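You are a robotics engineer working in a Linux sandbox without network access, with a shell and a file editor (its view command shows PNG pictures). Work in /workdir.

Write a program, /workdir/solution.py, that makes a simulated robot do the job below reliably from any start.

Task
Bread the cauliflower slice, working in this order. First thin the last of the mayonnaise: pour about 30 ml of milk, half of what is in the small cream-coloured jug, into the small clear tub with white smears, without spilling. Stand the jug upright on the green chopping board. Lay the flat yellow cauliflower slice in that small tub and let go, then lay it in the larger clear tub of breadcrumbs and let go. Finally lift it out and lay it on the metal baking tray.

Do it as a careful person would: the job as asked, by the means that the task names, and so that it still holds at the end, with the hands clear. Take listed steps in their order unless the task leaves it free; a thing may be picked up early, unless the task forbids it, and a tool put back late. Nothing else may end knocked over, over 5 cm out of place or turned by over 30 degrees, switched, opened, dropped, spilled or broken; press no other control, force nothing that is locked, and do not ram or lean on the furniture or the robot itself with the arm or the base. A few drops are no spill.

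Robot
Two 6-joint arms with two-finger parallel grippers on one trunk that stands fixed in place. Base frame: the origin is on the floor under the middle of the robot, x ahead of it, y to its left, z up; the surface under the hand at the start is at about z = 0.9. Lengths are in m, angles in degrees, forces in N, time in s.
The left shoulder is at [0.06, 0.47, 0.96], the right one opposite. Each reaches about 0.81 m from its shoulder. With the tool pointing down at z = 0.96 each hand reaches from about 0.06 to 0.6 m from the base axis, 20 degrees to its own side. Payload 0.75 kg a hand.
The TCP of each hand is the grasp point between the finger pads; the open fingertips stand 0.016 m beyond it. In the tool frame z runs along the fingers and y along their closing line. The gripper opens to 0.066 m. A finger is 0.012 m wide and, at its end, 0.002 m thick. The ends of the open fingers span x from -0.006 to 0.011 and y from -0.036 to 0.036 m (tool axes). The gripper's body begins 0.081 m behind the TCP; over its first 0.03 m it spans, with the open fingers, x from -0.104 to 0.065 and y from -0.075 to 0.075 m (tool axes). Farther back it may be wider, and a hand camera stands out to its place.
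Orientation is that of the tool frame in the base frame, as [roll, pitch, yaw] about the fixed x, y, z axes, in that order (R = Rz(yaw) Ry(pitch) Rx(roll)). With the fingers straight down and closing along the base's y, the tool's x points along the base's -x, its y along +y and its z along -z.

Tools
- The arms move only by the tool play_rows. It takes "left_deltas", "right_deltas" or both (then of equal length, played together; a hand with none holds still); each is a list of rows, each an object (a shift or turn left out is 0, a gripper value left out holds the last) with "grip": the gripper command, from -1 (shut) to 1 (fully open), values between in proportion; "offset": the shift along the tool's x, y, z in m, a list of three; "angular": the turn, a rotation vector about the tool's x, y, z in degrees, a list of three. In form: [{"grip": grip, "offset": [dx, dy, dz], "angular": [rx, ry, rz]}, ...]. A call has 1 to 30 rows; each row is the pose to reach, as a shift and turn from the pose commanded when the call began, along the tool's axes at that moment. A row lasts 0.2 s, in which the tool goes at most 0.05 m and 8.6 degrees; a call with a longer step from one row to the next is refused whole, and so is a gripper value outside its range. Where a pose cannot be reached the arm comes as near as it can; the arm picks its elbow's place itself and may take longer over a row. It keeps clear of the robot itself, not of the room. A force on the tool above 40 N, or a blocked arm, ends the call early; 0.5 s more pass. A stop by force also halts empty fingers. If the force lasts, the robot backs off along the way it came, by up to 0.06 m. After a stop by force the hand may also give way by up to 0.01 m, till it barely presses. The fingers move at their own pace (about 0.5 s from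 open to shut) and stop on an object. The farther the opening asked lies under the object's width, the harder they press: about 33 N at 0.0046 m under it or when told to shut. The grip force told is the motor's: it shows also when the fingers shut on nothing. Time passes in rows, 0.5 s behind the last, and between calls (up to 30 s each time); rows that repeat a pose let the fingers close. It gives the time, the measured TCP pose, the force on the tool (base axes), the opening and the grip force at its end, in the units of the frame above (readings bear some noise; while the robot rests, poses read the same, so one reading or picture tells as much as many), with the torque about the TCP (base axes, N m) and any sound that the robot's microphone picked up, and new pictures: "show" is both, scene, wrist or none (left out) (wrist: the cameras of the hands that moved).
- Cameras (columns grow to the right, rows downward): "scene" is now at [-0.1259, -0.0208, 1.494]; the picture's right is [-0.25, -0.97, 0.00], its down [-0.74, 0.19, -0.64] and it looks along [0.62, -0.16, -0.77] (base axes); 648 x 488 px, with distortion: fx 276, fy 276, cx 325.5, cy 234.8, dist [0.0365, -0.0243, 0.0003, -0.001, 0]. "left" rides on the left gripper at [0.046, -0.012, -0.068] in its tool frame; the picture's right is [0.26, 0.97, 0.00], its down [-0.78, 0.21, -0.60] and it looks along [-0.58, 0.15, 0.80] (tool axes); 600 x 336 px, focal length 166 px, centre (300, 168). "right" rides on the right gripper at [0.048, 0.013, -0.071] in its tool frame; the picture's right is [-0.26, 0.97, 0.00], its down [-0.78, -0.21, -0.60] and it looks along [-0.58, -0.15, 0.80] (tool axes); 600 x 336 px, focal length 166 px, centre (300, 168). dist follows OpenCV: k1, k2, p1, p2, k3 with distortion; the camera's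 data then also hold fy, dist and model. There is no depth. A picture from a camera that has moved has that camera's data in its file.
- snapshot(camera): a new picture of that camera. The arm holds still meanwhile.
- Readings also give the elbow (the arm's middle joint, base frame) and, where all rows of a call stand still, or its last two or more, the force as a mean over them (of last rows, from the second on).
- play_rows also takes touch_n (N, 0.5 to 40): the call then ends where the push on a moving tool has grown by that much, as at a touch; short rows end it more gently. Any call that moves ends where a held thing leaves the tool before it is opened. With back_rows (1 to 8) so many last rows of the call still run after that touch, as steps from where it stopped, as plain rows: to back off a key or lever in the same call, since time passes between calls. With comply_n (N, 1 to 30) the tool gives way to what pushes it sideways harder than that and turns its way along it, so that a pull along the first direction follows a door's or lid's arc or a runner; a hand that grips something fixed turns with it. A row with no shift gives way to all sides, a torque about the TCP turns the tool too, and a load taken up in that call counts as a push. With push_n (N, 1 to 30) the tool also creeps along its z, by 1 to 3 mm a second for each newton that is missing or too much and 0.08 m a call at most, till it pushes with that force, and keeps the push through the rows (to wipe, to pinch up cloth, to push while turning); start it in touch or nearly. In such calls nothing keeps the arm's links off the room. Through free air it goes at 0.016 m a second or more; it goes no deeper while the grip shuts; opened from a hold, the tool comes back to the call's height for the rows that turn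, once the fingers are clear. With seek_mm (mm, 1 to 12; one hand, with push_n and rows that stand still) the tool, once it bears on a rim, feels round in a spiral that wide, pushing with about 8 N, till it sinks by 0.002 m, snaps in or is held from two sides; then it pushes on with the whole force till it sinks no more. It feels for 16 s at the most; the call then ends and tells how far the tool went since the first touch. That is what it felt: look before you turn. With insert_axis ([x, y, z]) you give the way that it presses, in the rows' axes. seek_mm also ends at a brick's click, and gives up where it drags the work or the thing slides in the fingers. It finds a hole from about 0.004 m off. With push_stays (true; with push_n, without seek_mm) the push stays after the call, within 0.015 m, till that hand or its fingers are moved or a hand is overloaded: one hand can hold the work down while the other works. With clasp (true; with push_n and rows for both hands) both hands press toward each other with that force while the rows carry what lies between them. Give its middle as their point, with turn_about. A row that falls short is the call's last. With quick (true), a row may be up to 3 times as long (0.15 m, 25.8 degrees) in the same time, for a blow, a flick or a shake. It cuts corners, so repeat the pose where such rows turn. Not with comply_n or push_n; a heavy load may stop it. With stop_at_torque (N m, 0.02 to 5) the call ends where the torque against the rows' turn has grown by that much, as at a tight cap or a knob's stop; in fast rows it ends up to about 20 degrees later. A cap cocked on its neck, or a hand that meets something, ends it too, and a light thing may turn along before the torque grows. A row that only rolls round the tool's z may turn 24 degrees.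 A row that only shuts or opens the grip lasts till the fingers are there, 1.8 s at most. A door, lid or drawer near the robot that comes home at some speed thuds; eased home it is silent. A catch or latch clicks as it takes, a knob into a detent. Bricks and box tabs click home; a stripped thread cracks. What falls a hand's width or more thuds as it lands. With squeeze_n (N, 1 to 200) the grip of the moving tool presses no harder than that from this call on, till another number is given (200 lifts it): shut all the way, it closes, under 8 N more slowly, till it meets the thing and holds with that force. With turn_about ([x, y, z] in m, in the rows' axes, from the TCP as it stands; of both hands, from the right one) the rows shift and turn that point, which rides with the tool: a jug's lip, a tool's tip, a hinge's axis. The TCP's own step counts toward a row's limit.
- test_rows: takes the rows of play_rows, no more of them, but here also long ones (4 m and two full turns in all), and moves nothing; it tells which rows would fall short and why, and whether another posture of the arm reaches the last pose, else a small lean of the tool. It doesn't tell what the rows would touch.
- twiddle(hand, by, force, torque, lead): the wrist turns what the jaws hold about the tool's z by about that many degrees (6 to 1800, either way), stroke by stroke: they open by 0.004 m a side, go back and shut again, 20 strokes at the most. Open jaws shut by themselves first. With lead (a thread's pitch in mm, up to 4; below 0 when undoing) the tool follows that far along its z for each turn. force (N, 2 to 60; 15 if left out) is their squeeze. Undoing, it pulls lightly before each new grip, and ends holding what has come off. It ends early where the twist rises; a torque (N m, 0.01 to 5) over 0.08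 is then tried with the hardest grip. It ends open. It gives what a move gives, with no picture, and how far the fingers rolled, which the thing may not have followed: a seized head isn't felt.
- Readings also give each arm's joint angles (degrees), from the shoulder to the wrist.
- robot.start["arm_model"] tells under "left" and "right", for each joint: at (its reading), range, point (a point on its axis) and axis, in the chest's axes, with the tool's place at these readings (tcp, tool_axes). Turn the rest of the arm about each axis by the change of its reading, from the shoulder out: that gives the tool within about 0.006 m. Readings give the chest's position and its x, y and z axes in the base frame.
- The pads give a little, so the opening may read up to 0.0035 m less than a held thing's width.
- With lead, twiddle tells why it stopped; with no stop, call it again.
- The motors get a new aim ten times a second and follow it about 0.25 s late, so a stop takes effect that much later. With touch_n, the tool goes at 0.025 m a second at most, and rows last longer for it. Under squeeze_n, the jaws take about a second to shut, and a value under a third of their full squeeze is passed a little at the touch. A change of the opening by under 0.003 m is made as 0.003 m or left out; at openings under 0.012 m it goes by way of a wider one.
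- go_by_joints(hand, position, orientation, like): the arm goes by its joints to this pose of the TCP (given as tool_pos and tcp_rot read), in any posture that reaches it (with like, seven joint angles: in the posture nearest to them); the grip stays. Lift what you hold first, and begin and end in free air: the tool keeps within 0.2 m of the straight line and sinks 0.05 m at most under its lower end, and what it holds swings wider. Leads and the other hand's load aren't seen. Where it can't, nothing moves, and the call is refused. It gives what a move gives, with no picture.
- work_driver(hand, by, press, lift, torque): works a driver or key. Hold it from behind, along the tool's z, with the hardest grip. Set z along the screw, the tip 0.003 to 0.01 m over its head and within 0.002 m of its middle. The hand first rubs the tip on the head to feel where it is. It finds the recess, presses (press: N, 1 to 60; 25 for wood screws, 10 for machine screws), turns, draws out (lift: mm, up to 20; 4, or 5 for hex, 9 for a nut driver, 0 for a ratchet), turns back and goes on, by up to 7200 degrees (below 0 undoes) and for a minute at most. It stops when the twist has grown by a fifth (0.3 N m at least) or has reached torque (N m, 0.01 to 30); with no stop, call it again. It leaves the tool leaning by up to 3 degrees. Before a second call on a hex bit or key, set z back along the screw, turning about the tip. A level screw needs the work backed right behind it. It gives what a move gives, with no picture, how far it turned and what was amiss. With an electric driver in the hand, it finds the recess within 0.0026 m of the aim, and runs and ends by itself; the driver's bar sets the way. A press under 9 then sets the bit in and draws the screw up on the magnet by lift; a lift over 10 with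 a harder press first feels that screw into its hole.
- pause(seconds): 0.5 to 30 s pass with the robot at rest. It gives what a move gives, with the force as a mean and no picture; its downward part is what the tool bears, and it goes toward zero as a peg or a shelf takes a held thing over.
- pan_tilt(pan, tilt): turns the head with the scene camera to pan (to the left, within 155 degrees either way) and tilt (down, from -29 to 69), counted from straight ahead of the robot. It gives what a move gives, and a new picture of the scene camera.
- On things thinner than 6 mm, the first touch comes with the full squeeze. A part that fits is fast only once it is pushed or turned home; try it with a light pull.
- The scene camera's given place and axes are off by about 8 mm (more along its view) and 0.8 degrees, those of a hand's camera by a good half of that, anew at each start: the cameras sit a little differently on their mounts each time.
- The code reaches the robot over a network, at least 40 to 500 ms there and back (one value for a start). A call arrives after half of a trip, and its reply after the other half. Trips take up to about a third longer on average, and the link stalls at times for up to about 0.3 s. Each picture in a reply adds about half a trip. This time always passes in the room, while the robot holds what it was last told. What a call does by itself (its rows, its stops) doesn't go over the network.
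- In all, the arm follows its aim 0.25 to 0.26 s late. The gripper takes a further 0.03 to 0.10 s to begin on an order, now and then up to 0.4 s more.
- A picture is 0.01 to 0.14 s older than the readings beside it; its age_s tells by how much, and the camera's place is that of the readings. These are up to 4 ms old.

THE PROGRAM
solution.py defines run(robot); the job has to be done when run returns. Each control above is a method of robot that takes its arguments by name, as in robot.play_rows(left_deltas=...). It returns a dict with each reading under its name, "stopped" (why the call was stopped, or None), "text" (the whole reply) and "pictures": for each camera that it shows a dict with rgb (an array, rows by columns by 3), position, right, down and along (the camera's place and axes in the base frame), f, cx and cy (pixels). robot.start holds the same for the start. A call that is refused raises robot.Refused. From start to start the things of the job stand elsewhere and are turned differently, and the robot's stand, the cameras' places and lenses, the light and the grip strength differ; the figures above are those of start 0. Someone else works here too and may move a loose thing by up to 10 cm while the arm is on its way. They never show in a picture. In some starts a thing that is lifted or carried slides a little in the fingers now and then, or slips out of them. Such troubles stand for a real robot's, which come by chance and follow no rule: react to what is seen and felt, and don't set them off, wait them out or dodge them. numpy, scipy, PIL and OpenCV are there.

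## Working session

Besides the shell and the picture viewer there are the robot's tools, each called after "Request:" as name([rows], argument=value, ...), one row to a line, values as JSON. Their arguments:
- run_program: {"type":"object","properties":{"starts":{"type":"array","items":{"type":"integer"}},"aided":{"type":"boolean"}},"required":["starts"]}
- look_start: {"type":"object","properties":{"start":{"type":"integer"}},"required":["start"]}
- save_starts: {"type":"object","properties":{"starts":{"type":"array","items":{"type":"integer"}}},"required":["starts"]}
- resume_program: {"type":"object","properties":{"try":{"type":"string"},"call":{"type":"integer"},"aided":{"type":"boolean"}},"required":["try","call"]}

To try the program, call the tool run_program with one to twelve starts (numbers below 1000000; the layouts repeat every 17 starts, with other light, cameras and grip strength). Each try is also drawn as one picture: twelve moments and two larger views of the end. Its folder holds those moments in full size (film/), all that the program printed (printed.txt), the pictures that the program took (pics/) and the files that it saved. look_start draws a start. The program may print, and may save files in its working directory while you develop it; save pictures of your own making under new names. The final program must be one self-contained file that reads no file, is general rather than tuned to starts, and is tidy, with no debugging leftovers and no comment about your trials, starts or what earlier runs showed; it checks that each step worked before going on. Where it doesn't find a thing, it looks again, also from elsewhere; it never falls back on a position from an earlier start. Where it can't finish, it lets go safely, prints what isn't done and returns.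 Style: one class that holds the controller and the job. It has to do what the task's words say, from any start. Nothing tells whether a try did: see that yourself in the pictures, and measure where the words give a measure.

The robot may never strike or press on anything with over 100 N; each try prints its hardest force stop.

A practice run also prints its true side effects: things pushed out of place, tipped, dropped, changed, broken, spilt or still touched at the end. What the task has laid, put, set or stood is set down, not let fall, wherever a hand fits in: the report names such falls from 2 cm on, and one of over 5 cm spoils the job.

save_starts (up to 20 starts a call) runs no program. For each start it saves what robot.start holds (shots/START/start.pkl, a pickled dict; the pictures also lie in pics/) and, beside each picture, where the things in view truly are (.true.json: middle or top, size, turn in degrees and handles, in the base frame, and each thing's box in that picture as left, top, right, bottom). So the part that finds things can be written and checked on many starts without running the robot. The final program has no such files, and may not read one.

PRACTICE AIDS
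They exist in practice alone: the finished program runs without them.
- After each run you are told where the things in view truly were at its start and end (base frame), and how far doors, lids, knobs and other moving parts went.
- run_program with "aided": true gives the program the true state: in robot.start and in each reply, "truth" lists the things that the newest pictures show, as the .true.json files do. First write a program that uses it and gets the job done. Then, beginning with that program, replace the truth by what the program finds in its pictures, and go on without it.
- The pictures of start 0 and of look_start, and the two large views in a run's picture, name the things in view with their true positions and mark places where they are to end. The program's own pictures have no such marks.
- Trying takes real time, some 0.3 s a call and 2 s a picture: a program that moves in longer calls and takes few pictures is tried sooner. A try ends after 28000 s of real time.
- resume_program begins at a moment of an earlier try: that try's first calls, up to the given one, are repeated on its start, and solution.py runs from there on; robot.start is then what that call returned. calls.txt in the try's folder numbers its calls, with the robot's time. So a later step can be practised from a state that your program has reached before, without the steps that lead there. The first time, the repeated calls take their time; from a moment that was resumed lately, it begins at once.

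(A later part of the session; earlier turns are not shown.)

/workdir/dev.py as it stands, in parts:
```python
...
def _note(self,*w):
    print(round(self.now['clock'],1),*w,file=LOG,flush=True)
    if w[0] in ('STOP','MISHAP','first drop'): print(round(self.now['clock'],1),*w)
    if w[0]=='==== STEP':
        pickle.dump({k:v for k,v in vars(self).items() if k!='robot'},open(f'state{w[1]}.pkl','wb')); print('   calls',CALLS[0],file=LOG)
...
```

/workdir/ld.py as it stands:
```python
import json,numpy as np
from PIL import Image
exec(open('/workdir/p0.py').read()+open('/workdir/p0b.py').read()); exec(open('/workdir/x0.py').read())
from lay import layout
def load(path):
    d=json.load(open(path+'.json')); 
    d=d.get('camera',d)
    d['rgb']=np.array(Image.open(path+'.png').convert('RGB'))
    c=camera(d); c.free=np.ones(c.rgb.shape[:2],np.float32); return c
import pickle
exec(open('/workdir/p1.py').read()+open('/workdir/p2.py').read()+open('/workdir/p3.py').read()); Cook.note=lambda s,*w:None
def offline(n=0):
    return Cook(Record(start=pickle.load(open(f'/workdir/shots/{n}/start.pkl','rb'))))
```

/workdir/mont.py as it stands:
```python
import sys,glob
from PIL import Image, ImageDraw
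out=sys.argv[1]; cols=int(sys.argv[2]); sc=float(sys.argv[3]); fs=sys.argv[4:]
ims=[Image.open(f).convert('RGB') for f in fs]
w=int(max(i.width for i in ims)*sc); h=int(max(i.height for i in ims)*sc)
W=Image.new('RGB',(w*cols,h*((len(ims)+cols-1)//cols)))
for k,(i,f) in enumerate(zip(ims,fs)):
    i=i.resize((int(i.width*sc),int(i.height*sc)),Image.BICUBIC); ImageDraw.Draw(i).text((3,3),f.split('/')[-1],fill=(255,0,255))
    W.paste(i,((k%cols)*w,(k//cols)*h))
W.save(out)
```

```bash
cd /workdir && cat p0b.py; cat rp.py; cat x10.py; cat ed.py
```

```text
# ---------------------------------------------------------------- finding things

BOARD = Record(size=(0.15, 0.1), power=12, z=COUNTER + 0.007)
TRAY = Record(size=(0.195, 0.135), power=12, z=COUNTER + 0.012)
BELLY = Record(size=(0.042, 0.035), power=2, z=COUNTER + 0.04)
SLICE = Record(size=(0.057, 0.029), power=4, z=COUNTER + 0.012)
SMALL_TUB = Record(size=(0.076, 0.075), power=2.55, z=COUNTER + 0.038)
POOL = Record(size=(0.0575, 0.057), power=2.55, z=COUNTER + 0.005)
CRUMB_TUB = Record(size=(0.1005, 0.1074), power=2.55, z=COUNTER + 0.051)
CRUMBS = Record(size=(0.077, 0.08), power=2.55, z=COUNTER + 0.007)
WORK = np.array([[0.12, -0.85], [0.98, 0.62]])


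def beyond(shape, offsets):
    """How far points, given in a flat shape's own axes, lie outside its outline."""
    u = np.abs(offsets[..., :2]) / shape.size + 1e-6
    level = (u ** shape.power).sum(-1) ** (1 / shape.power)
    return (level - 1) / np.linalg.norm((u / level[..., None]) ** (shape.power - 1) / shape.size, axis=-1)


def outside(shape, place, points):
    """The same for points in the base frame and the shape at place = (x, y, yaw)."""
    return beyond(shape, (np.asarray(points)[..., :2] - place[:2]) @ yawed(place[2])[:2, :2])


def tones(cam, area, z, step):
    """Plan view as lightness, yellowness and redness against the counter's grey."""
    rgb, seen, grid = plan_view(cam, *area, z, step)
    red, green, blue = np.moveaxis(blur(rgb, 0.0015 / step) / cam.grey, 2, 0)
    light = (red + green + blue) / 3 + 0.1
    return Record(light=light, yellow=((red + green) / 2 - blue) / light, red=(red - green) / light,
                  seen=seen, grid=grid, step=step)


def search(plan, pitch, *layers):
    """The place (x, y, yaw) that scores best, and the score.

    A layer is (evidence, shape, bands). Each band (from, to, weight) along the shape's outline
    adds its mean evidence times its weight.
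    """
    half = int(max(np.hypot(*shape.size) + 0.03 for _, shape, _ in layers) / plan.step)
    offsets = (np.stack(np.mgrid[:2 * half + 1, :2 * half + 1], -1) - half) * plan.step

    def best(yaw):
        scores = 0
        for evidence, shape, bands in layers:
            distance, template = outside(shape, (0, 0, yaw), offsets), 0
            for low, high, weight in bands:
                band = np.clip(np.minimum(distance - low, high - distance) / plan.step + 0.5, 0, 1)
                template = template + band * weight / band.sum()
            scores = scores + cv2.matchTemplate(np.pad(evidence, half).astype(np.float32),
                                                template.astype(np.float32), cv2.TM_CCORR)
        i, j = np.add(np.unravel_index(scores[1:-1, 1:-1].argmax(), np.subtract(scores.shape, 2)), 1)
        shift = np.array([summit(scores[i - 1:i + 2, j]), summit(scores[i, j - 1:j + 2])])
        return np.r_[plan.grid[i, j, :2] + np.clip(shift, -1, 1) * plan.step, yaw], scores[i, j]

    yaw = max(np.arange(0, 180, pitch), key=lambda yaw: best(yaw)[1])
    for span in (0.6 * pitch, 0.25 * pitch):
        yaw += span * np.clip(summit([best(yaw + k * span)[1] for k in (-1, 0, 1)]), -1, 1)
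    return best(yaw)


def ramp(values, low, high):
    return np.clip((values - low) / (high - low), 0, 1)


def around(place, radius):
    return np.array([place[:2] - radius, place[:2] + radius])


def see_board(cams, area):
    plan = tones(cams[0], area, BOARD.z, 0.004)
    green = ramp(plan.yellow, 0.1, 0.2) * ramp(plan.red, 0.09, 0.05)
    green = np.where(plan.seen & (plan.light > 0.55), green, 0.4)
    return search(plan, 10, (green, BOARD, [(-0.06, 0, 1), (0, 0.02, -0.8)]))


def see_tray(cams, area):
    plan = tones(cams[0], area, TRAY.z, 0.004)
    plain = (plan.light > 0.5) & (plan.light < 1.15) & plan.seen
    brown = np.where(plain, blur(plan.yellow + plan.red, 0.8), 1)
    stains = ramp(brown - minimum_filter(blur(brown, 1.2), 15), 0.07, 0.11) * (brown < 0.45)
    return search(plan, 10, (grey_closing(stains, 11), TRAY, [(-0.12, 0, 1), (0, 0.03, -0.5)]))


def see_slice(cams, area, z=SLICE.z):
    plan = tones(cams[0], area, z, 0.001 if np.ptp(area, axis=0).max() < 0.25 else 0.003)
    near = int(0.015 / plan.step)
    golden = ramp(maximum_filter(blur(plan.red, near / 5), 2 * near), 0.03, 0.07)
    golden *= ramp(maximum_filter(plan.light, near), 0.8, 1.1) * ramp(plan.red - 0.6 * plan.yellow, 0.08, 0)
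    fits = []
    for least in (0.13, 0.23):
        yellow = np.where(plan.seen, ramp(plan.yellow, least, least + 0.14) * golden, 0.4)
        fits.append(search(plan, 12, (yellow, SLICE, [(-0.02, 0, 1), (0, 0.012, -1)])))
    return max(fits, key=lambda fit: fit[1])


def rim_layer(cams, area, shape):
    """A clear tub shows by its rim: a pale, bluish ridge."""
    ridges, views = 0, 0
    for cam in cams:
        plan = tones(cam, area, shape.z, 0.002)
        glint = np.log(plan.light) - 2 * plan.yellow
        clear = minimum_filter(plan.seen & (plan.light > 0.5) & (plan.yellow < 0.2), 7)
        ridges = ridges + np.clip((glint - blur(glint, 4)) / 0.06, -1, 1) * clear
        views = views + clear
    bands = [(-0.008, -0.002, 0.6), (0.001, 0.007, -0.3), (-0.017, -0.011, -0.3)]
    return plan, (ridges / np.maximum(views, 1), shape, bands)


def see_small_tub(cams, area):
    """The small tub: a rim, and under it the pool of milk once there is one."""
    plan = tones(cams[0], area, POOL.z, 0.002)
    plain = plan.seen & (plan.light > 0.6) & (plan.yellow < 0.15)
    white = np.where(plain, ramp(grey_opening(plan.light, 5), 1.5, 1.8), 0.3)
    return search(plan, 12, rim_layer(cams, area, SMALL_TUB)[1],
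                  (white, POOL, [(-0.03, -0.001, 0.5), (0.002, 0.012, -0.5)]))


def see_crumb_tub(cams, area):
    """The large tub: a bright, grainy heap with a rim over it."""
    plan = tones(cams[0], area, CRUMBS.z, 0.003)
    bright = grey_closing(plan.light, 5)
    grainy = ramp(bright, 1.25, 1.5) * ramp(maximum_filter(bright - plan.light, 7), 0.04, 0.12)
    heap, score = search(plan, 30, (grainy * plan.seen, CRUMBS, [(-0.05, 0, 1), (0.005, 0.025, -1)]))
    plan, layer = rim_layer(cams, around(heap, 0.15), CRUMB_TUB)
    place, rim = search(plan, 12, layer)
    return place, rim + max(score, 0) / 2 * (np.linalg.norm(place[:2] - heap[:2]) < 0.03)


def see_jug(cams, area):
    """Try the jug's outline on the brightest plain patches."""
    plan = tones(cams[0], area, BELLY.z, 0.003)
    cream = ramp(grey_opening(plan.light, 7), 1.25, 1.55) * (plan.yellow < 0.25) * plan.seen
    fits = []
    for _ in range(3):
        patch = search(plan, 30, (cream, BELLY, [(-0.03, 0, 1), (0.004, 0.02, -0.6)]))[0]
        cream = cream * (outside(BELLY, patch, plan.grid) > 0.02)
        fits += [fit_jug(cams, standing, np.r_[patch[:2], yaw], np.array([0.015, 0.015, 35]))
                 for yaw in (0, 90, 180, -90)]
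        if max(fit[1] for fit in fits) > 0.65:
            break
    return max(fits, key=lambda fit: fit[1])


def tub_floor(cam, tub):
    """Lightness of the spots on the small tub's floor."""
    plan = tones(cam, around(tub, 0.05), COUNTER + 0.004, 0.002)
    return plan.light[np.linalg.norm(plan.grid[..., :2] - tub[:2], axis=-1) < 0.045]


FINDERS = {"jug": (see_jug, 0.68), "small tub": (see_small_tub, 0.5), "crumb tub": (see_crumb_tub, 0.6),
           "board": (see_board, 0.55), "tray": (see_tray, 0.55), "slice": (see_slice, 0.55)}
# replay helpers: R=Run('runs/019_start44',1); R.wrist(k,seed), R.scene(k)
from ld import *
import glob
np.set_printoptions(suppress=True,linewidth=200,precision=3)
class Run:
    def __init__(s,run,step):
        s.run=run; s.c=Cook.__new__(Cook); vars(s.c).update(pickle.load(open(f'{run}/state{step}.pkl','rb')))
    def view(s,k,seed,opening=.066):
        c=s.c; cam=load(f'{s.run}/pics/{k:03d}_right'); R=cam.R@c.mount.R.T; p=cam.p-R@c.mount.p
        return Record(cam=cam,q=inverse(c.arm,p,R,seed)[0],opening=opening)
    def wrist(s,k,seed,opening=.066):
        c=s.c; v=s.view(k,seed,opening); w=c.hand_camera(v); w.free,w.grey=c.beside_fingers(v),c.hand_grey; return w
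    def scene(s,k):
        x=nudged(load(f'{s.run}/pics/{k:03d}_scene'),s.c.scene_error); x.grey=s.c.map.grey; return x

def run(robot):
    r=Spy(robot); now=robot.start
    for k in range(16):
        R=Rotation.from_euler("xyz", now["right_tcp_rot"], degrees=True).as_matrix()
        d=R.T@UP*0.004
        now=r.play_rows(right_deltas=[{"offset":(d/2).tolist()},{"offset":d.tolist()}],show="wrist")
        t=[t for t in now['truth'] if t['name']=='milk jug']
        print(k,now['clock'],now['right_tool_pos'],now['right_opening'],now['right_grip_force'],now['right_ft_force'],now['right_torque'],t and (t[0]['centre'],t[0]['yaw'],t[0]['tilt']),now['stopped'])
def sub(f,a,b):
    s=open(f).read(); assert s.count(a)==1,(f,a,s.count(a)); open(f,'w').write(s.replace(a,b))
def between(f,a,b,new):
    s=open(f).read(); assert s.count(a)==1 and s.count(b)>=1,(f,a,b); i=s.index(a); j=s.index(b,i); open(f,'w').write(s[:i]+new+s[j:])
```

```bash
cd /workdir && cat runs/023_start43/printed.txt | cut -c1-260; ls runs/023_start43 runs/023_start43/pics | head -80; cat x9.py
```

```text
0 67.8 [0.5763, -0.1305, 0.9783] 0.01 23.1 [-0.3, 1.2, -11.8] [0.12, -0.34, -0.3] ([0.519, -0.142, 0.969], -3.0, 6) None
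1 69.3 [0.5763, -0.1307, 0.981] 0.01 23.3 [0.4, 1.8, -12.0] [0.1, -0.34, -0.32] ([0.519, -0.142, 0.971], -3.0, 6) None
2 70.7 [0.5773, -0.1305, 0.9859] 0.01 23.2 [0.8, 1.6, -11.1] [0.16, -0.36, -0.34] ([0.52, -0.142, 0.976], -3.0, 6) None
3 72.0 [0.577, -0.1309, 0.9915] 0.01 22.7 [4.8, 2.3, -10.4] [0.15, -0.37, -0.26] ([0.519, -0.142, 0.982], -2.0, 6) None
4 73.5 [0.5771, -0.131, 0.994] 0.01 23.2 [0.8, 2.1, -12.1] [0.16, -0.36, -0.3] ([0.519, -0.142, 0.984], -3.0, 6) None
5 74.9 [0.5775, -0.131, 0.9969] 0.01 23.4 [-0.2, 1.9, -11.5] [0.14, -0.4, -0.3] ([0.52, -0.142, 0.987], -3.0, 6) None
6 77.0 [0.5767, -0.1306, 1.0092] 0.0 17.7 [-8.9, -1.9, -1.6] [0.0, -0.18, -0.3] ([0.587, -0.118, 0.93], -42.0, 96) stopped in row 2 (right hand): the held thing left the tool; the commanded pose is now the measured one
7 78.4 [0.5766, -0.1307, 1.0099] 0.0 18.0 [-7.2, -1.8, -2.9] [0.08, -0.01, -0.11] ([0.587, -0.118, 0.93], -42.0, 96) None
8 79.8 [0.5767, -0.1309, 1.0103] 0.0 18.3 [-11.4, -3.0, -4.2] [0.13, -0.14, -0.3] ([0.587, -0.118, 0.93], -42.0, 96) None
9 81.2 [0.5767, -0.1311, 1.0121] 0.0 18.3 [-10.4, -3.0, -5.3] [0.1, -0.14, -0.32] ([0.587, -0.118, 0.93], -42.0, 96) None
10 82.5 [0.5774, -0.1309, 1.0161] 0.0 17.7 [-9.8, -2.0, -4.9] [0.14, -0.15, -0.28] ([0.587, -0.118, 0.93], -42.0, 96) None
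11 83.9 [0.5773, -0.1308, 1.0182] 0.0 18.2 [-7.5, -3.3, -6.4] [0.09, -0.14, -0.3] ([0.587, -0.118, 0.93], -42.0, 96) None
12 85.3 [0.5777, -0.131, 1.0197] 0.0 17.7 [-5.6, -1.9, -7.1] [0.13, -0.11, -0.28] ([0.587, -0.118, 0.93], -42.0, 96) None
13 86.7 [0.5774, -0.1309, 1.0226] 0.0 17.7 [-5.7, -1.1, -6.6] [0.13, -0.18, -0.28] ([0.587, -0.118, 0.93], -42.0, 96) None
14 88.1 [0.5779, -0.1306, 1.0255] 0.0 18.0 [-4.5, -1.7, -7.5] [0.15, -0.16, -0.3] ([0.587, -0.118, 0.93], -42.0, 96) None
15 89.5 [0.5783, -0.1305, 1.0298] 0.0 18.0 [-4.2, -1.8, -7.5] [0.11, -0.14, -0.26] ([0.587, -0.118, 0.93], -42.0, 96) None
runs/023_start43:
calls.txt
film
film.png
log.txt
pics
printed.txt
solution.py

runs/023_start43/pics:
036_right.json
036_right.png
038_right.json
038_right.png
039_right.json
039_right.png
040_right.json
040_right.png
041_right.json
041_right.png
043_right.json
043_right.png
044_right.json
044_right.png
045_right.json
045_right.png
046_right.json
046_right.png
048_right.json
048_right.png
049_right.json
049_right.png
050_right.json
050_right.png
051_right.json
051_right.png
053_right.json
053_right.png
054_right.json
054_right.png
055_right.json
055_right.png

def run(robot):
    c=Cook(Spy(robot)); c.survey(); c.grip(OPEN); jug=c.look_at_jug(); c.grip(0.032)
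    for dz in (0,0.002,0.004,-0.002):
        for back, spread in ((0.11, [0.008, 0.008, 5, 0.003]), (0.075, [0.005, 0.005, 2, 0.003])):
            p, R = c.handle_grip(jug)
            c.move((p - back * R[:, 2] + 0.6 * (back - 0.075) * UP, R), step=0.012)
            jug, fit = fit_jug([c.look()], standing, jug, np.array(spread))
            c.note("jug", jug.round(4), round(fit, 2))
        p, R = c.handle_grip(jug)
        c.note('DZ',dz)
        c.move((p - 0.04 * R[:, 2], R), step=0.008, within=0.0015)
        c.move((p, R), step=0.006, within=0.0012)
        if dz: c.move((p+dz*UP, R), step=0.006, within=0.001)
        e=(c.pose()[0]-p)*1000
        c.grip(0, rows=4, squeeze_n=200); o=c.now["right_opening"]
        c.note("grip", o)
        c.take("jug", *standing(jug))
        if o>0.0145:
            c.note("RES",dz,e.round(1),o,'no lift'); c.holds=None; c.grip(0.032,rows=3); c.move((p-0.075*R[:,2],R),step=.006); continue
        c.move((p + 0.025 * UP, R), step=0.008)
        c.rise(p[2] + 0.07)
        c.now=robot.pause(seconds=1.5); o2=c.now["right_opening"]
        c.measure_held_jug(sag=4)
        t=[t for t in c.robot.pause(seconds=.5)['truth'] if t['name']=='milk jug']
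        Rj=c.held_pose()[1]
        c.note("RES",dz,e.round(1),o,o2,np.degrees(turn_vector(standing(jug)[1].T@Rj)).round(1),t and t[0]['tilt'])
        c.set_jug_down(jug[:3],COUNTER)
```

```bash
cd /workdir && for r in runs/022_*; do echo == $r; cat $r/printed.txt | cut -c1-220 | head -40; done
```

```text
== runs/022_start43
Traceback (most recent call last):
  File "solution.py", line 1279, in run
    c.measure_held_jug(sag=4)
    ~~~~~~~~~~~~~~~~~~^^^^^^^
  File "solution.py", line 908, in measure_held_jug
    raise RuntimeError("it is unclear how the jug lies in the fingers")
RuntimeError: it is unclear how the jug lies in the fingers
== runs/022_start44
== runs/022_start47
Traceback (most recent call last):
  File "solution.py", line 1279, in run
    c.measure_held_jug(sag=4)
    ~~~~~~~~~~~~~~~~~~^^^^^^^
  File "solution.py", line 908, in measure_held_jug
    raise RuntimeError("it is unclear how the jug lies in the fingers")
RuntimeError: it is unclear how the jug lies in the fingers
== runs/022_start48
== runs/022_start50
== runs/022_start59
Traceback (most recent call last):
  File "solution.py", line 1283, in run
    c.set_jug_down(jug[:3],COUNTER)
    ~~~~~~~~~~~~~~^^^^^^^^^^^^^^^^^
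  File "solution.py", line 1035, in set_jug_down
    self.move((p + 0.025 * UP, R), step=0.008, within=0.003)
    ~~~~~~~~~^^^^^^^^^^^^^^^^^^^^^^^^^^^^^^^^^^^^^^^^^^^^^^^
  File "solution.py", line 630, in move
    raise RuntimeError("a place that the arm needs is out of its reach")
RuntimeError: a place that the arm needs is out of its reach
```

```bash
cd /workdir && for r in runs/022_*; do echo == $r; grep -E "RES|STOP|grip|SOUND|TRUE milk" $r/log.txt | cut -c1-200 | head -50; done
```

```text
== runs/022_start43
      TRUE milk jug [0.518, -0.14, 0.95] 0.0 0 [0.9, 1.0]
65.1 grip 0.011
      TRUE milk jug [0.519, -0.141, 0.964] -3.0 5 [0.908, 1.02]
      TRUE milk jug [0.573, -0.123, 0.968] -92.0 59 [0.89, 1.045]
== runs/022_start44
      TRUE milk jug [0.518, -0.09, 0.95] 0.0 0 [0.9, 1.0]
      TRUE milk jug [0.519, -0.089, 0.952] 1.0 2 [0.899, 1.004]
61.7 grip 0.0124
      TRUE milk jug [0.52, -0.09, 0.957] -1.0 12 [0.894, 1.021]
      TRUE milk jug [0.52, -0.091, 1.002] 0.0 13 [0.938, 1.066]
      TRUE milk jug [0.521, -0.092, 1.005] 0.0 13 [0.941, 1.07]
67.4 RES 0 [-0.2 -1.5 -0.5] 0.0124 0.0092 [ -8.7 -11.5  -3.8] 13
      TRUE milk jug [0.517, -0.091, 0.965] 3.0 1 [0.914, 1.016]
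      TRUE milk jug [0.518, -0.09, 0.968] 3.0 0 [0.918, 1.018]
      TRUE milk jug [0.519, -0.092, 0.95] 3.0 1 [0.899, 1.001]
      TRUE milk jug [0.518, -0.092, 0.95] 3.0 0 [0.9, 1.0]
      TRUE milk jug [0.517, -0.09, 0.952] 3.0 3 [0.898, 1.006]
95.2 grip 0.011
      TRUE milk jug [0.519, -0.091, 0.958] 0.0 11 [0.896, 1.019]
      TRUE milk jug [0.52, -0.094, 1.003] 1.0 11 [0.941, 1.066]
      TRUE milk jug [0.521, -0.094, 1.005] 1.0 12 [0.942, 1.067]
100.8 RES 0.002 [-0.  -0.4  0.5] 0.011 0.0092 [-8.9 -9.3 -3.8] 12
      TRUE milk jug [0.518, -0.092, 0.967] 4.0 1 [0.916, 1.017]
      TRUE milk jug [0.518, -0.092, 0.968] 4.0 0 [0.917, 1.018]
      TRUE milk jug [0.518, -0.094, 0.95] 4.0 1 [0.899, 1.001]
      TRUE milk jug [0.517, -0.094, 0.95] 4.0 0 [0.9, 1.0]
      TRUE milk jug [0.518, -0.093, 0.951] 3.0 1 [0.899, 1.002]
128.8 grip 0.0108
      TRUE milk jug [0.517, -0.095, 0.962] 3.0 5 [0.908, 1.017]
      TRUE milk jug [0.519, -0.096, 1.007] 4.0 6 [0.952, 1.062]
      TRUE milk jug [0.519, -0.097, 1.01] 4.0 6 [0.954, 1.066]
134.5 RES 0.004 [0.2 0.3 2.4] 0.0108 0.0099 [-5.5 -2.7 -3.5] 6
      TRUE milk jug [0.517, -0.094, 0.969] 7.0 1 [0.918, 1.02]
      TRUE milk jug [0.519, -0.096, 0.95] 6.0 1 [0.899, 1.001]
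      TRUE milk jug [0.518, -0.096, 0.95] 6.0 0 [0.9, 1.0]
      TRUE milk jug [0.517, -0.095, 0.952] 7.0 3 [0.899, 1.006]
163.2 grip 0.0131
      TRUE milk jug [0.521, -0.096, 0.959] 6.0 14 [0.894, 1.023]
      TRUE milk jug [0.523, -0.098, 1.002] 6.0 16 [0.936, 1.069]
      TRUE milk jug [0.524, -0.099, 1.005] 6.0 16 [0.938, 1.072]
168.7 RES -0.002 [-0.8 -0.7 -3.1] 0.0131 0.0092 [ -7.8 -14.5  -4.8] 16
      TRUE milk jug [0.517, -0.096, 0.969] 10.0 1 [0.918, 1.02]
      TRUE milk jug [0.517, -0.098, 0.95] 10.0 1 [0.899, 1.002]
      TRUE milk jug [0.516, -0.099, 0.95] 10.0 0 [0.9, 1.0]
== runs/022_start47
      TRUE milk jug [0.518, -0.04, 0.95] 0.0 0 [0.9, 1.0]
64.6 grip 0.0116
      TRUE milk jug [0.52, -0.043, 0.958] -1.0 10 [0.897, 1.018]
      TRUE milk jug [0.521, -0.044, 1.002] -1.0 12 [0.94, 1.064]
      TRUE milk jug [0.521, -0.044, 1.005] -1.0 12 [0.943, 1.067]
69.7 RES 0 [-1.3 -0.3 -0.6] 0.0116 0.0096 [-9.5 -6.8 -2.3] 12
      TRUE milk jug [0.519, -0.04, 0.965] 1.0 2 [0.913, 1.018]
      TRUE milk jug [0.521, -0.044, 0.95] 1.0 1 [0.899, 1.002]
      TRUE milk jug [0.521, -0.045, 0.95] 1.0 0 [0.9, 1.0]
98.2 grip 0.0116
      TRUE milk jug [0.523, -0.048, 0.959] -1.0 17 [0.892, 1.025]
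      TRUE milk jug [0.526, -0.048, 1.004] -1.0 19 [0.936, 1.072]
      TRUE milk jug [0.526, -0.048, 1.007] -1.0 19 [0.938, 1.075]
103.5 RES 0.002 [-1.  -0.4 -0.2] 0.0116 0.0086 [-15.4 -11.5  -2.4] 19
      TRUE milk jug [0.522, -0.046, 0.964] 0.0 2 [0.912, 1.015]
      TRUE milk jug [0.521, -0.048, 0.963] 2.0 3 [0.91, 1.015]
      TRUE milk jug [0.522, -0.048, 0.966] 2.0 3 [0.913, 1.02]
      TRUE milk jug [0.523, -0.05, 0.951] 4.0 2 [0.899, 1.002]
      TRUE milk jug [0.522, -0.052, 0.95] 4.0 0 [0.9, 1.0]
132.3 grip 0.0109
      TRUE milk jug [0.522, -0.051, 0.958] 1.0 8 [0.901, 1.015]
      TRUE milk jug [0.565, -0.025, 0.965] -74.0 55 [0.887, 1.043]
      TRUE milk jug [0.565, -0.025, 0.968] -74.0 55 [0.891, 1.046]
== runs/022_start48
      TRUE milk jug [0.518, -0.04, 0.95] 0.0 0 [0.9, 1.0]
      TRUE milk jug [0.519, -0.038, 0.952] 0.0 3 [0.899, 1.005]
64.2 grip 0.0123
      TRUE milk jug [0.521, -0.04, 0.957] -3.0 12 [0.894, 1.02]
      TRUE milk jug [0.523, -0.043, 1.002] -3.0 14 [0.938, 1.067]
      TRUE milk jug [0.523, -0.043, 1.005] -3.0 14 [0.94, 1.071]
69.6 RES 0 [-0.3  0.1 -1.4] 0.0123 0.0092 [-8.7 -7.  -3.4] 14
      TRUE milk jug [0.519, -0.041, 0.964] -1.0 5 [0.909, 1.019]
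      TRUE milk jug [0.519, -0.041, 0.967] -1.0 5 [0.911, 1.022]
      TRUE milk jug [0.521, -0.044, 0.952] -1.0 2 [0.899, 1.004]
      TRUE milk jug [0.523, -0.044, 0.95] -1.0 0 [0.9, 1.0]
      TRUE milk jug [0.523, -0.044, 0.95] -1.0 1 [0.9, 1.001]
97.6 grip 0.0121
      TRUE milk jug [0.525, -0.044, 0.961] -3.0 9 [0.901, 1.021]
      TRUE milk jug [0.526, -0.045, 1.006] -3.0 11 [0.945, 1.068]
      TRUE milk jug [0.526, -0.045, 1.009] -3.0 11 [0.948, 1.071]
102.9 RES 0.002 [-0.4 -0.4  1.5] 0.0121 0.0095 [-8.2 -8.1 -1.5] 11
      TRUE milk jug [0.524, -0.045, 0.964] -1.0 1 [0.913, 1.015]
      TRUE milk jug [0.522, -0.045, 0.961] -1.0 2 [0.909, 1.012]
      TRUE milk jug [0.523, -0.045, 0.969] -1.0 1 [0.919, 1.02]
      TRUE milk jug [0.523, -0.046, 0.95] -2.0 1 [0.899, 1.001]
      TRUE milk jug [0.522, -0.046, 0.95] -2.0 0 [0.9, 1.0]
      TRUE milk jug [0.524, -0.045, 0.95] -1.0 1 [0.899, 1.001]
129.3 grip 0.011
      TRUE milk jug [0.522, -0.048, 0.962] -2.0 8 [0.906, 1.018]
      TRUE milk jug [0.523, -0.048, 1.009] -3.0 11 [0.95, 1.068]
134.5 RES 0.004 [0.9 0.7 3.6] 0.011 0.0092 [-9.9 -3.9 -2.3] 11
      TRUE milk jug [0.522, -0.047, 0.964] -1.0 2 [0.912, 1.015]
      TRUE milk jug [0.523, -0.048, 0.97] 0.0 1 [0.919, 1.022]
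      TRUE milk jug [0.523, -0.049, 0.95] -1.0 1 [0.899, 1.002]
      TRUE milk jug [0.522, -0.049, 0.95] -1.0 0 [0.9, 1.0]
      TRUE milk jug [0.523, -0.049, 0.951] -1.0 1 [0.899, 1.002]
165.6 grip 0.0154
165.6 RES -0.002 [-0.5 -0.2 -4.2] 0.0154 no lift
      TRUE milk jug [0.524, -0.05, 0.95] -2.0 0 [0.9, 1.0]
== runs/022_start50
      TRUE milk jug [0.518, -0.09, 0.95] 0.0 0 [0.9, 1.0]
      TRUE milk jug [0.52, -0.09, 0.951] 0.0 1 [0.9, 1.001]
58.6 grip 0.0112
      TRUE milk jug [0.52, -0.092, 0.967] -1.0 5 [0.912, 1.023]
      TRUE milk jug [0.522, -0.093, 1.011] -1.0 6 [0.953, 1.068]
      TRUE milk jug [0.522, -0.093, 1.014] -1.0 7 [0.957, 1.072]
63.5 RES 0 [ 1.  -0.1  0.1] 0.0112 0.0103 [-3.2 -6.  -2.1] 7
      TRUE milk jug [0.521, -0.09, 0.971] 1.0 2 [0.919, 1.022]
      TRUE milk jug [0.521, -0.094, 0.95] 1.0 1 [0.899, 1.002]
      TRUE milk jug [0.52, -0.095, 0.95] 1.0 0 [0.9, 1.0]
      TRUE milk jug [0.521, -0.094, 0.95] 1.0 1 [0.9, 1.001]
98.3 grip 0.0108
      TRUE milk jug [0.523, -0.094, 0.963] -1.0 6 [0.906, 1.019]
      TRUE milk jug [0.526, -0.097, 1.005] -1.0 13 [0.942, 1.068]
      TRUE milk jug [0.526, -0.097, 1.008] -1.0 13 [0.945, 1.07]
103.2 RES 0.002 [-0.8  0.7  0.8] 0.0108 0.0089 [-11.3  -7.5  -2.9] 13
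      TRUE milk jug [0.522, -0.096, 0.965] 1.0 2 [0.913, 1.017]
      TRUE milk jug [0.523, -0.096, 0.969] 2.0 2 [0.918, 1.02]
      TRUE milk jug [0.522, -0.097, 0.95] 2.0 1 [0.899, 1.001]
      TRUE milk jug [0.522, -0.098, 0.95] 1.0 0 [0.9, 1.0]
      TRUE milk jug [0.522, -0.095, 0.95] 5.0 0 [0.9, 1.0]
132.2 grip 0.0112
      TRUE milk jug [0.525, -0.1, 0.96] 10.0 8 [0.903, 1.018]
      TRUE milk jug [0.526, -0.102, 1.005] 10.0 9 [0.946, 1.064]
      TRUE milk jug [0.527, -0.102, 1.01] 10.0 9 [0.95, 1.069]
137.1 RES 0.004 [-0.4 -0.6  3.7] 0.0112 0.0097 [-7.1 -6.1  6.5] 9
      TRUE milk jug [0.52, -0.1, 0.968] 4.0 2 [0.917, 1.02]
      TRUE milk jug [0.524, -0.101, 0.951] 4.0 2 [0.898, 1.003]
      TRUE milk jug [0.523, -0.103, 0.95] 5.0 0 [0.9, 1.0]
      TRUE milk jug [0.522, -0.103, 0.952] 5.0 3 [0.899, 1.005]
163.7 grip 0.0116
      TRUE milk jug [0.526, -0.103, 0.963] 4.0 12 [0.9, 1.026]
      TRUE milk jug [0.528, -0.105, 1.002] 4.0 13 [0.938, 1.067]
      TRUE milk jug [0.528, -0.105, 1.008] 5.0 14 [0.943, 1.073]
168.8 RES -0.002 [-1.9 -0.9 -2.9] 0.0116 0.0093 [-8.6 -8.8 -3.7] 14
      TRUE milk jug [0.524, -0.104, 0.967] 8.0 3 [0.914, 1.02]
      TRUE milk jug [0.526, -0.103, 0.971] 8.0 3 [0.917, 1.025]
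      TRUE milk jug [0.527, -0.107, 0.951] 8.0 1 [0.899, 1.002]
      TRUE milk jug [0.527, -0.107, 0.95] 7.0 0 [0.9, 1.0]
== runs/022_start59
      TRUE milk jug [0.568, -0.09, 0.95] 0.0 0 [0.9, 1.0]
      TRUE milk jug [0.568, -0.09, 0.951] -3.0 2 [0.899, 1.003]
62.1 grip 0.0106
      TRUE milk jug [0.569, -0.089, 0.963] -5.0 7 [0.906, 1.021]
      TRUE milk jug [0.555, -0.103, 1.008] -5.0 10 [0.949, 1.068]
67.2 RES 0 [ 1.2 -2.  -1.5] 0.0106 0.0096 [-9.  -5.7 -6.4] 10
```

```bash
cd /workdir && python3 mont.py v/s023.png 3 1 runs/023_start43/pics/036_right.png runs/023_start43/pics/040_right.png runs/023_start43/pics/043_right.png runs/023_start43/pics/044_right.png runs/023_start43/pics/045_right.png runs/023_start43/pics/046_right.png; cat runs/023_start43/calls.txt | tail -30
```

```text
13 39.7 s go_by_joints
14 43.2 s go_by_joints
15 43.5 s snapshot
16 49.5 s snapshot
17 52.0 s play_rows
18 55.1 s play_rows
19 55.5 s snapshot
20 57.6 s play_rows
21 57.9 s snapshot
22 59.9 s play_rows
23 62.2 s play_rows
24 63.3 s play_rows
25 65.1 s play_rows
26 66.6 s play_rows
27 67.8 s play_rows
28 69.3 s play_rows
29 70.7 s play_rows
30 72.0 s play_rows
31 73.5 s play_rows
32 74.9 s play_rows
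33 77.0 s play_rows
34 78.4 s play_rows
35 79.8 s play_rows
36 81.2 s play_rows
37 82.5 s play_rows
38 83.9 s play_rows
39 85.3 s play_rows
40 86.7 s play_rows
41 88.1 s play_rows
42 89.5 s play_rows
```

View /workdir/v/s023.png

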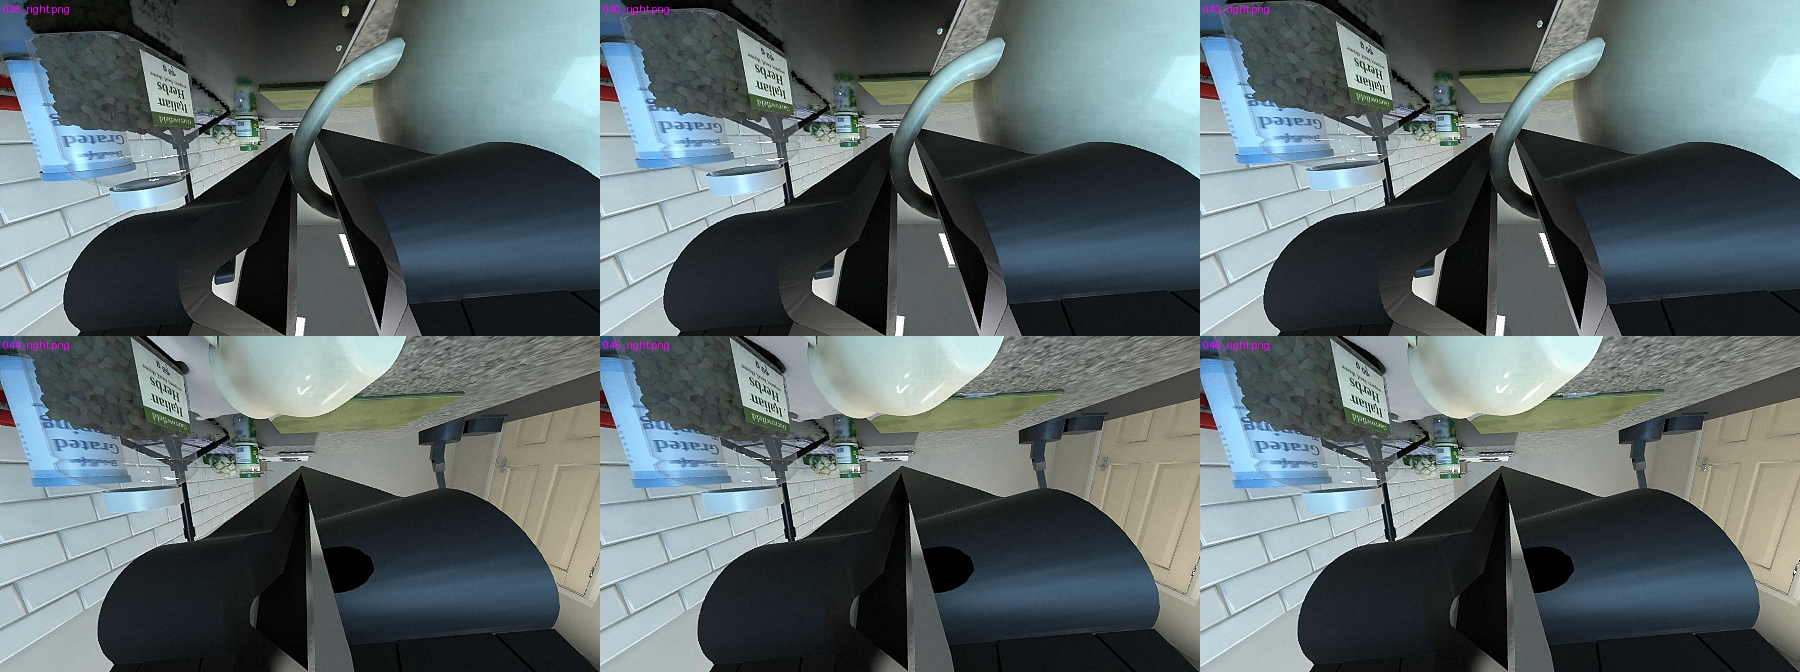

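```bash
cd /workdir && for r in runs/019_* runs/020_* runs/021_*; do echo == $r; grep -E "STOP|MISHAP|held|grip |==== STEP|SOUND" $r/log.txt | cut -c1-150 | awk '{printf "%s | ", $0} END {print ""}' | sed 's/==== STEP/\n  S/g' | cut -c1-420; done
```

```text
== runs/019_start40
0.0 
  S 0 | 15.6 
  S 1 | 54.3 grip 0.0103 | 56.9 held [-0.4 -2.3  2.9] [-7.3 -4.  -6.3] 0.85 | 66.8 held [-0.   2.1  0.1] [0.4 0.  1.4] 0.67 | 119.3 
  S 2 | 132.2 held [ 0.  -1.1 -0.1] [-2.1 -0.9  0.8] 0.79 | 147.8 
  S 3 | 168.4 grip 0.0565 6.1 | 177.3 held slice [-3.3 -1.8] -5.9 0.63 | 188.1 
  S 4 | 200.5 grip 0.0572 5.5 | 208.9 held slice [ 1.  -0.6] -2.5 0.68 | 220.5 
  S 5 | 233.8 grip 0.0578 6.2 | 241.9 held slice [ 2.  -1.9] -1.8 0.64 | 
== runs/019_start42
0.0 
  S 0 | 18.4 
  S 1 | 54.8 grip 0.0104 | 54.8 MISHAP a place that the arm needs is out of its reach | 67.2 held [-0.5 -1.9  4.3] [-4.4 -4.1 -3.6] 0.69 | 119.6 
  S 2 | 133.3 held [-0.9 -0.8  1.7] [-1.5 -1.5 -0.8] 0.76 | 148.5 
  S 3 | 169.3 grip 0.0586 4.3 | 178.0 held slice [ 0.7 -1.8] -1.9 0.73 | 189.9 
  S 4 | 203.4 grip 0.0586 4.7 | 213.4 held slice [-2.6 -0.4] -1.6 0.67 | 225.1 
  S 5 | 238.0 grip 0.058 5.2 | 246.7 held slice [ 1.1 -1.6] -0.3 0.66 | 
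== runs/019_start44
0.0 
  S 0 | 19.7 
  S 1 | 34.0 MISHAP the jug is not where it was | 46.4 MISHAP the jug is not where it was | 56.1 MISHAP the jug is not where it was | 65.6 MISHAP the jug is not where it was | 76.0 MISHAP the jug is not where it was | 
== runs/019_start47
0.0 
  S 0 | 18.4 
  S 1 | 49.1 grip 0.0112 | 51.8 held [ 0.5 -1.9  1.8] [-11.8  -6.   -3.3] 0.82 | 62.2 held [-0.  -2.1 -0.6] [-1.8 -0.4 -0.7] 0.74 | 108.8 
  S 2 | 121.6 held [-0.4  1.9  0.8] [0.1 0.3 1.3] 0.75 | 136.7 
  S 3 | 158.1 grip 0.0574 5.3 | 162.2 STOP stopped in row 6 (right hand): the held thing left the tool; the commanded pose is now the measured one [1.0, 1.0, 2.3] 0.0413 [ 55.  38.   | 163.0 MISHAP the slice is not in the fingers | 178.3 grip 0.0571 4.0 | 185.5 held slice [ 1.1 -2.5] -3.2 0.73 | 200.6 
  S 4 | 212.7 grip 0.0584 3.2 | 220.9 held slice [ 0.6 -0.4] -3.6 0.73 | 233.0 
  S 5 | 244.8 grip 0.0584 4.7 | 253.1 held slice [0.9 0.7] 0.8 0.65 | 
== runs/019_start49
0.0 
  S 0 | 19.8 
  S 1 | 50.2 grip 0.0107 | 53.2 held [-0.   1.3  3.7] [-3.9 -3.  -2.2] 0.82 | 64.6 held [-0.1 -0.3  0.6] [-2.3 -1.4  0.3] 0.74 | 130.7 
  S 2 | 144.7 held [-0.3  0.2 -0.5] [ 2.2  0.7 -0.1] 0.76 | 160.8 
  S 3 | 187.2 grip 0.0573 4.5 | 198.5 held slice [3.1 0.1] -6.0 0.55 | 212.9 
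  S 4 | 227.0 grip 0.057 4.1 | 237.3 held slice [1.2 1. ] -0.6 0.7 | 254.8 
  S 5 | 274.1 grip 0.0585 4.8 | 283.2 held slice [-0.3 -1.1] 2.4 0.65 | 
== runs/019_start54
0.0 
  S 0 | 18.0 
  S 1 | 51.1 grip 0.0118 | 54.0 held [-1.3 -1.7  2.7] [-2.4 -4.8 -2.1] 0.85 | 66.8 held [ 1.3  0.2 -0.7] [-3.5  0.7 -0.1] 0.73 | 129.2 
  S 2 | 143.1 held [-1.3 -1.5  1. ] [ 2.3 -1.3 -0.4] 0.7 | 163.5 
  S 3 | 188.2 grip 0.0576 4.1 | 197.6 held slice [ 4.1 -0.3] 1.9 0.68 | 209.6 
  S 4 | 224.6 grip 0.0571 3.9 | 227.8 STOP stopped in row 7 (right hand): the held thing left the tool; the commanded pose is now the measured one [1.9, 1.4, 0.1] 0.0386 [ 51.   7. 1 | 228.8 MISHAP the slice is not in the fingers | 248.0 grip 0.0571 4.2 | 256.6 held slice [2.  1.2] -0.3 0.67 | 269.2 
  S 5 | 285.3 grip 0.0583 3.7 | 290.2 STOP stopped in row 6 (right hand): the held thing left the tool; the commanded pose is now the measured one [-0.7, -0.7, -0.4] 0.0355 [  1. -25 | 291.2 MISHAP the slice is not in the fingers | 305.1 grip 0.0583 4.2 | 314.2 held slice [-0.2 -0.2] 1.2 0.67 | 
== runs/020_start47
157.0 grip 0.0558 12.8 | 161.4 STOP stopped in row 6 (right hand): the held thing left the tool; the commanded pose is now the measured one [9.9, 14.4, 7.7] 0.0096 [ 55.  39.  | 162.2 MISHAP the slice is not in the fingers | 178.9 grip 0.0558 11.8 | 185.6 held slice [-0.6 -2. ] -1.7 0.71 | 
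== runs/021_start39
0.0 
  S 0 | 23.9 
  S 1 | 62.4 grip 0.0111 | 65.6 held [-0.1 -3.4  1.6] [-10.4  -6.1  -3.6] 0.82 | 79.0 held [0.1 0.7 0.6] [-1.1 -0.6  0.9] 0.65 | 156.4 
  S 2 | 174.4 held [ 0.2 -0.8 -2.3] [-0.7  0.6 -0.1] 0.77 | 189.9 
  S 3 | 215.5 grip 0.0569 4.0 | 224.9 held slice [ 0.9 -1.9] -2.3 0.7 | 239.4 
  S 4 | 256.6 grip 0.0569 4.9 | 267.1 held slice [ 0.6 -0.2] -1.0 0.72 | 280.6 
  S 5 | 298.4 grip 0.058 5.8 | 307.6 held slice [ 1.8 -2.2] -2.1 0.65 | 
== runs/021_start41
0.0 
  S 0 | 22.4 
  S 1 | 66.1 grip 0.0101 | 69.4 held [-2.  -3.5  4.9] [-3.4 -4.  -5.1] 0.85 | 82.1 held [-0.5  0.7  0.4] [-7.2 -5.4 -0.7] 0.76 | 153.9 
  S 2 | 176.5 held [-0.3 -0.3  0.2] [-0.5 -1.4  1.4] 0.76 | 194.3 
  S 3 | 219.7 grip 0.0567 5.4 | 229.6 held slice [ 1.2 -1. ] -1.6 0.66 | 246.6 
  S 4 | 263.3 grip 0.056 4.1 | 272.9 held slice [2.4 0.8] -2.7 0.73 | 288.4 
  S 5 | 308.9 grip 0.0577 4.4 | 318.3 held slice [0.9 0.1] 3.1 0.69 | 
== runs/021_start43
0.0 
  S 0 | 22.6 
  S 1 | 68.7 grip 0.0106 | 72.1 held [2.4 0.  0.8] [-5.9 -1.1 -4.3] 0.79 | 84.6 held [ 0.4 -0.1 -0.4] [ 1.4 -1.4 -0.5] 0.63 | 154.9 
  S 2 | 175.2 held [-2.7  0.5  0.1] [-4.2 -1.2  1.1] 0.75 | 190.7 
  S 3 | 215.6 grip 0.0576 4.1 | 225.6 held slice [ 3.1 -0.8] 1.1 0.69 | 239.5 
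  S 4 | 256.1 grip 0.0572 3.9 | 266.3 held slice [-0.9  0.2] -2.5 0.62 | 280.0 
  S 5 | 298.2 grip 0.0584 4.2 | 307.6 held slice [ 1.8 -1.7] 1.5 0.67 | 
== runs/021_start44
0.0 
  S 0 | 22.9 
  S 1 | 63.6 grip 0.0133 | 67.0 held [-1.   0.8  2.6] [-6.7 -9.6 -3.3] 0.85 | 80.5 held [ 0.1 -0.2  0.1] [-0.5 -0.3 -0.1] 0.67 | 148.6 
  S 2 | 166.7 held [ 0.1 -0.6 -1.4] [-0.6 -0.2  0.1] 0.77 | 181.7 
  S 3 | 208.4 grip 0.0566 3.9 | 218.9 held slice [0.4 1.8] -0.3 0.68 | 233.6 
  S 4 | 252.1 grip 0.0577 3.9 | 262.1 held slice [0.8 0. ] -0.1 0.74 | 276.0 
  S 5 | 293.7 grip 0.0582 4.5 | 302.8 held slice [ 1.8 -0.5] -1.3 0.68 | 
== runs/021_start45
0.0 
  S 0 | 24.3 
  S 1 | 62.5 grip 0.0109 | 65.9 held [-0.9 -0.6  2.3] [-3.2 -5.  -3.2] 0.86 | 78.0 held [-0.   0.3 -0.1] [ 0.1 -0.  -0.7] 0.77 | 146.9 
  S 2 | 162.4 held [ 0.1 -0.6  0.3] [-1.3 -1.1  1.5] 0.73 | 178.4 
  S 3 | 203.5 grip 0.0574 5.7 | 212.7 held slice [ 0.4 -2.4] -3.1 0.63 | 226.5 
  S 4 | 247.8 grip 0.0584 4.5 | 257.4 held slice [0.9 0. ] -1.5 0.65 | 272.6 
  S 5 | 292.2 grip 0.0572 5.7 | 301.5 held slice [ 1.8 -1.8] 0.4 0.63 | 
== runs/021_start46
0.0 
  S 0 | 23.2 
  S 1 | 62.6 grip 0.0117 | 66.1 held [0.  1.  2.5] [-4.4 -5.7 -3.8] 0.82 | 79.0 held [0.  0.4 0.4] [-0.8 -0.5 -0.1] 0.67 | 153.5 
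  S 2 | 174.9 held [-0.1 -0.1 -0.4] [-1.9 -0.7 -0.2] 0.79 | 192.2 
  S 3 | 225.7 grip 0.0 23.2 | 225.7 MISHAP the slice is not in the fingers | 249.8 grip 0.0575 4.1 | 260.4 held slice [ 1.1 -2.2] -2.0 0.71 | 275.9 
  S 4 | 294.4 grip 0.0572 5.1 | 305.2 held slice [ 2.4 -1.8] -1.4 0.71 | 322.2 
  S 5 | 342.3 grip 0.0585 5.6 | 352.3 held slice [ 3.2 -1.3] 1.0 0.65 | 
== runs/021_start48
0.0 
  S 0 | 22.6 
  S 1 | 59.6 grip 0.0134 | 62.7 held [-0.4  2.7  1.2] [ -8.8 -10.   -4.3] 0.76 | 74.0 held [-0.  -1.2  0. ] [-0.6 -0.5 -0.9] 0.79 | 133.7 
  S 2 | 148.1 held [-0.1  0.8  0.6] [-0.3 -0.3  1.1] 0.73 | 164.2 
  S 3 | 186.8 grip 0.0581 5.3 | 189.7 STOP stopped in row 7 (right hand): the held thing left the tool; the commanded pose is now the measured one [0.2, -0.1, 1.5] 0.0405 [60. 35. 59 | 190.5 MISHAP the slice is not in the fingers | 214.0 grip 0.0568 4.2 | 216.2 MISHAP the slice is not in the fingers | 238.9 grip 0.0572 4.2 | 247.3 held slice [ 1.7 -1.7] -2.3 0.72 | 260.0 
  S 4 | 276.0 grip 0.0581 4.1 | 285.3 held slice [1.5 0.1] -1.9 0.72 | 299.2 
  S 5 | 314.2 grip 0.0592 3.9 | 322.6 held slice [-12.4   0.5] 0.9 0.58 | 
== runs/021_start50
0.0 
  S 0 | 19.4 
  S 1 | 60.5 grip 0.0165 | 63.7 held [ 0.9 -1.9  1. ] [  2.9 -11.8  -7.2] 0.48 | 63.7 held [-1.6 -1.9  0.7] [  4.7 -12.4  -8.6] 0.51 | 63.7 held [-11.4  30.4  -9.5] [-6.5 -9.5 11.4] 0.49 | 63.7 MISHAP it is unclear how the jug lies in the fingers | 66.9 held [1.2 3.  2.3] [-6.1 -8.3 -7.6] 0.45 | 66.9 held [ 2.5 -8.8  1.2] [ -9.4 -10.8 -18.9] 0.46 | 66.9 held [-13.6  -8.2  15. ] [ -6.7 -19.8 -19.5] 0.54 | 66.9 MISHAP 
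== runs/021_start51
0.0 
  S 0 | 22.6 
  S 1 | 62.0 grip 0.0108 | 65.2 held [ 0.3 -1.9  2.3] [-3.9 -3.5 -4.3] 0.79 | 77.6 held [-0.1 -1.  -0. ] [-0.5 -0.3 -0.9] 0.71 | 142.6 
  S 2 | 158.5 held [-0.1  1.   0.4] [-0.6 -0.7  0.8] 0.79 | 173.0 
  S 3 | 196.1 grip 0.0572 6.1 | 203.8 held slice [2.2 1.9] -1.0 0.73 | 216.7 
  S 4 | 231.6 grip 0.0568 5.3 | 241.3 held slice [0.8 0.4] -0.0 0.73 | 254.6 
  S 5 | 272.6 grip 0.0587 4.6 | 281.4 held slice [ 1.8 -2.2] 2.2 0.7 | 
== runs/021_start52
0.0 
  S 0 | 22.0 
  S 1 | 61.6 grip 0.011 | 64.7 held [ 0.5 -2.8  0.9] [-8.3 -4.2 -3.4] 0.84 | 76.6 held [-0.3 -0.3  0.2] [-6.  -2.   0.5] 0.77 | 146.8 
  S 2 | 164.2 held [ 0.1 -0.9 -0.6] [-3.3  0.2  0.9] 0.74 | 179.6 
  S 3 | 202.8 grip 0.0573 4.2 | 211.5 held slice [ 2.  -2.8] -3.5 0.68 | 225.2 
  S 4 | 240.4 grip 0.0589 3.9 | 250.0 held slice [-7.5 -0.6] -4.2 0.6 | 262.9 
  S 5 | 281.7 grip 0.0575 5.1 | 290.4 held slice [ 1.8 -1. ] -1.9 0.63 | 
== runs/021_start53
0.0 
  S 0 | 23.2 
  S 1 | 60.8 grip 0.0107 | 64.0 held [ 0.9 -1.4  1. ] [-7.1 -3.4 -4.1] 0.76 | 75.6 held [-0.2 -0.3 -0. ] [-0.6 -0.4 -0.1] 0.64 | 139.3 
  S 2 | 157.0 held [-0.6  1.8 -0.8] [-2.6 -0.9  0.3] 0.71 | 172.3 
  S 3 | 200.4 grip 0.0577 5.4 | 209.3 held slice [2.7 1.8] -3.1 0.74 | 223.0 
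  S 4 | 238.3 grip 0.0564 5.0 | 248.8 held slice [1.9 0.3] -1.9 0.71 | 262.4 
  S 5 | 278.6 grip 0.058 4.4 | 288.0 held slice [ 1.8 -1.2] -0.5 0.66 | 
== runs/021_start59
0.0 
  S 0 | 21.5 
  S 1 | 63.3 grip 0.0109 | 66.6 held [ 1.  -4.3  0.6] [-5.2 -3.1 -7.8] 0.84 | 77.8 held [0.1 0.7 0.7] [-0.4 -0.6  0.5] 0.71 | 142.4 
  S 2 | 158.4 held [-0.3 -0.5 -0.5] [-0.6 -0.1 -0.6] 0.76 | 174.3 
  S 3 | 202.0 grip 0.0 19.0 | 202.0 MISHAP the slice is not in the fingers | 223.8 grip 0.0576 5.6 | 233.4 held slice [ 1.8 -1.5] -0.8 0.71 | 249.7 
  S 4 | 265.0 grip 0.0576 3.7 | 275.1 held slice [ 1.  -0.9] -1.2 0.69 | 287.6 
  S 5 | 306.6 grip 0.0582 3.9 | 315.2 held slice [ 3.5 -0.2] 0.1 0.62 | 
```

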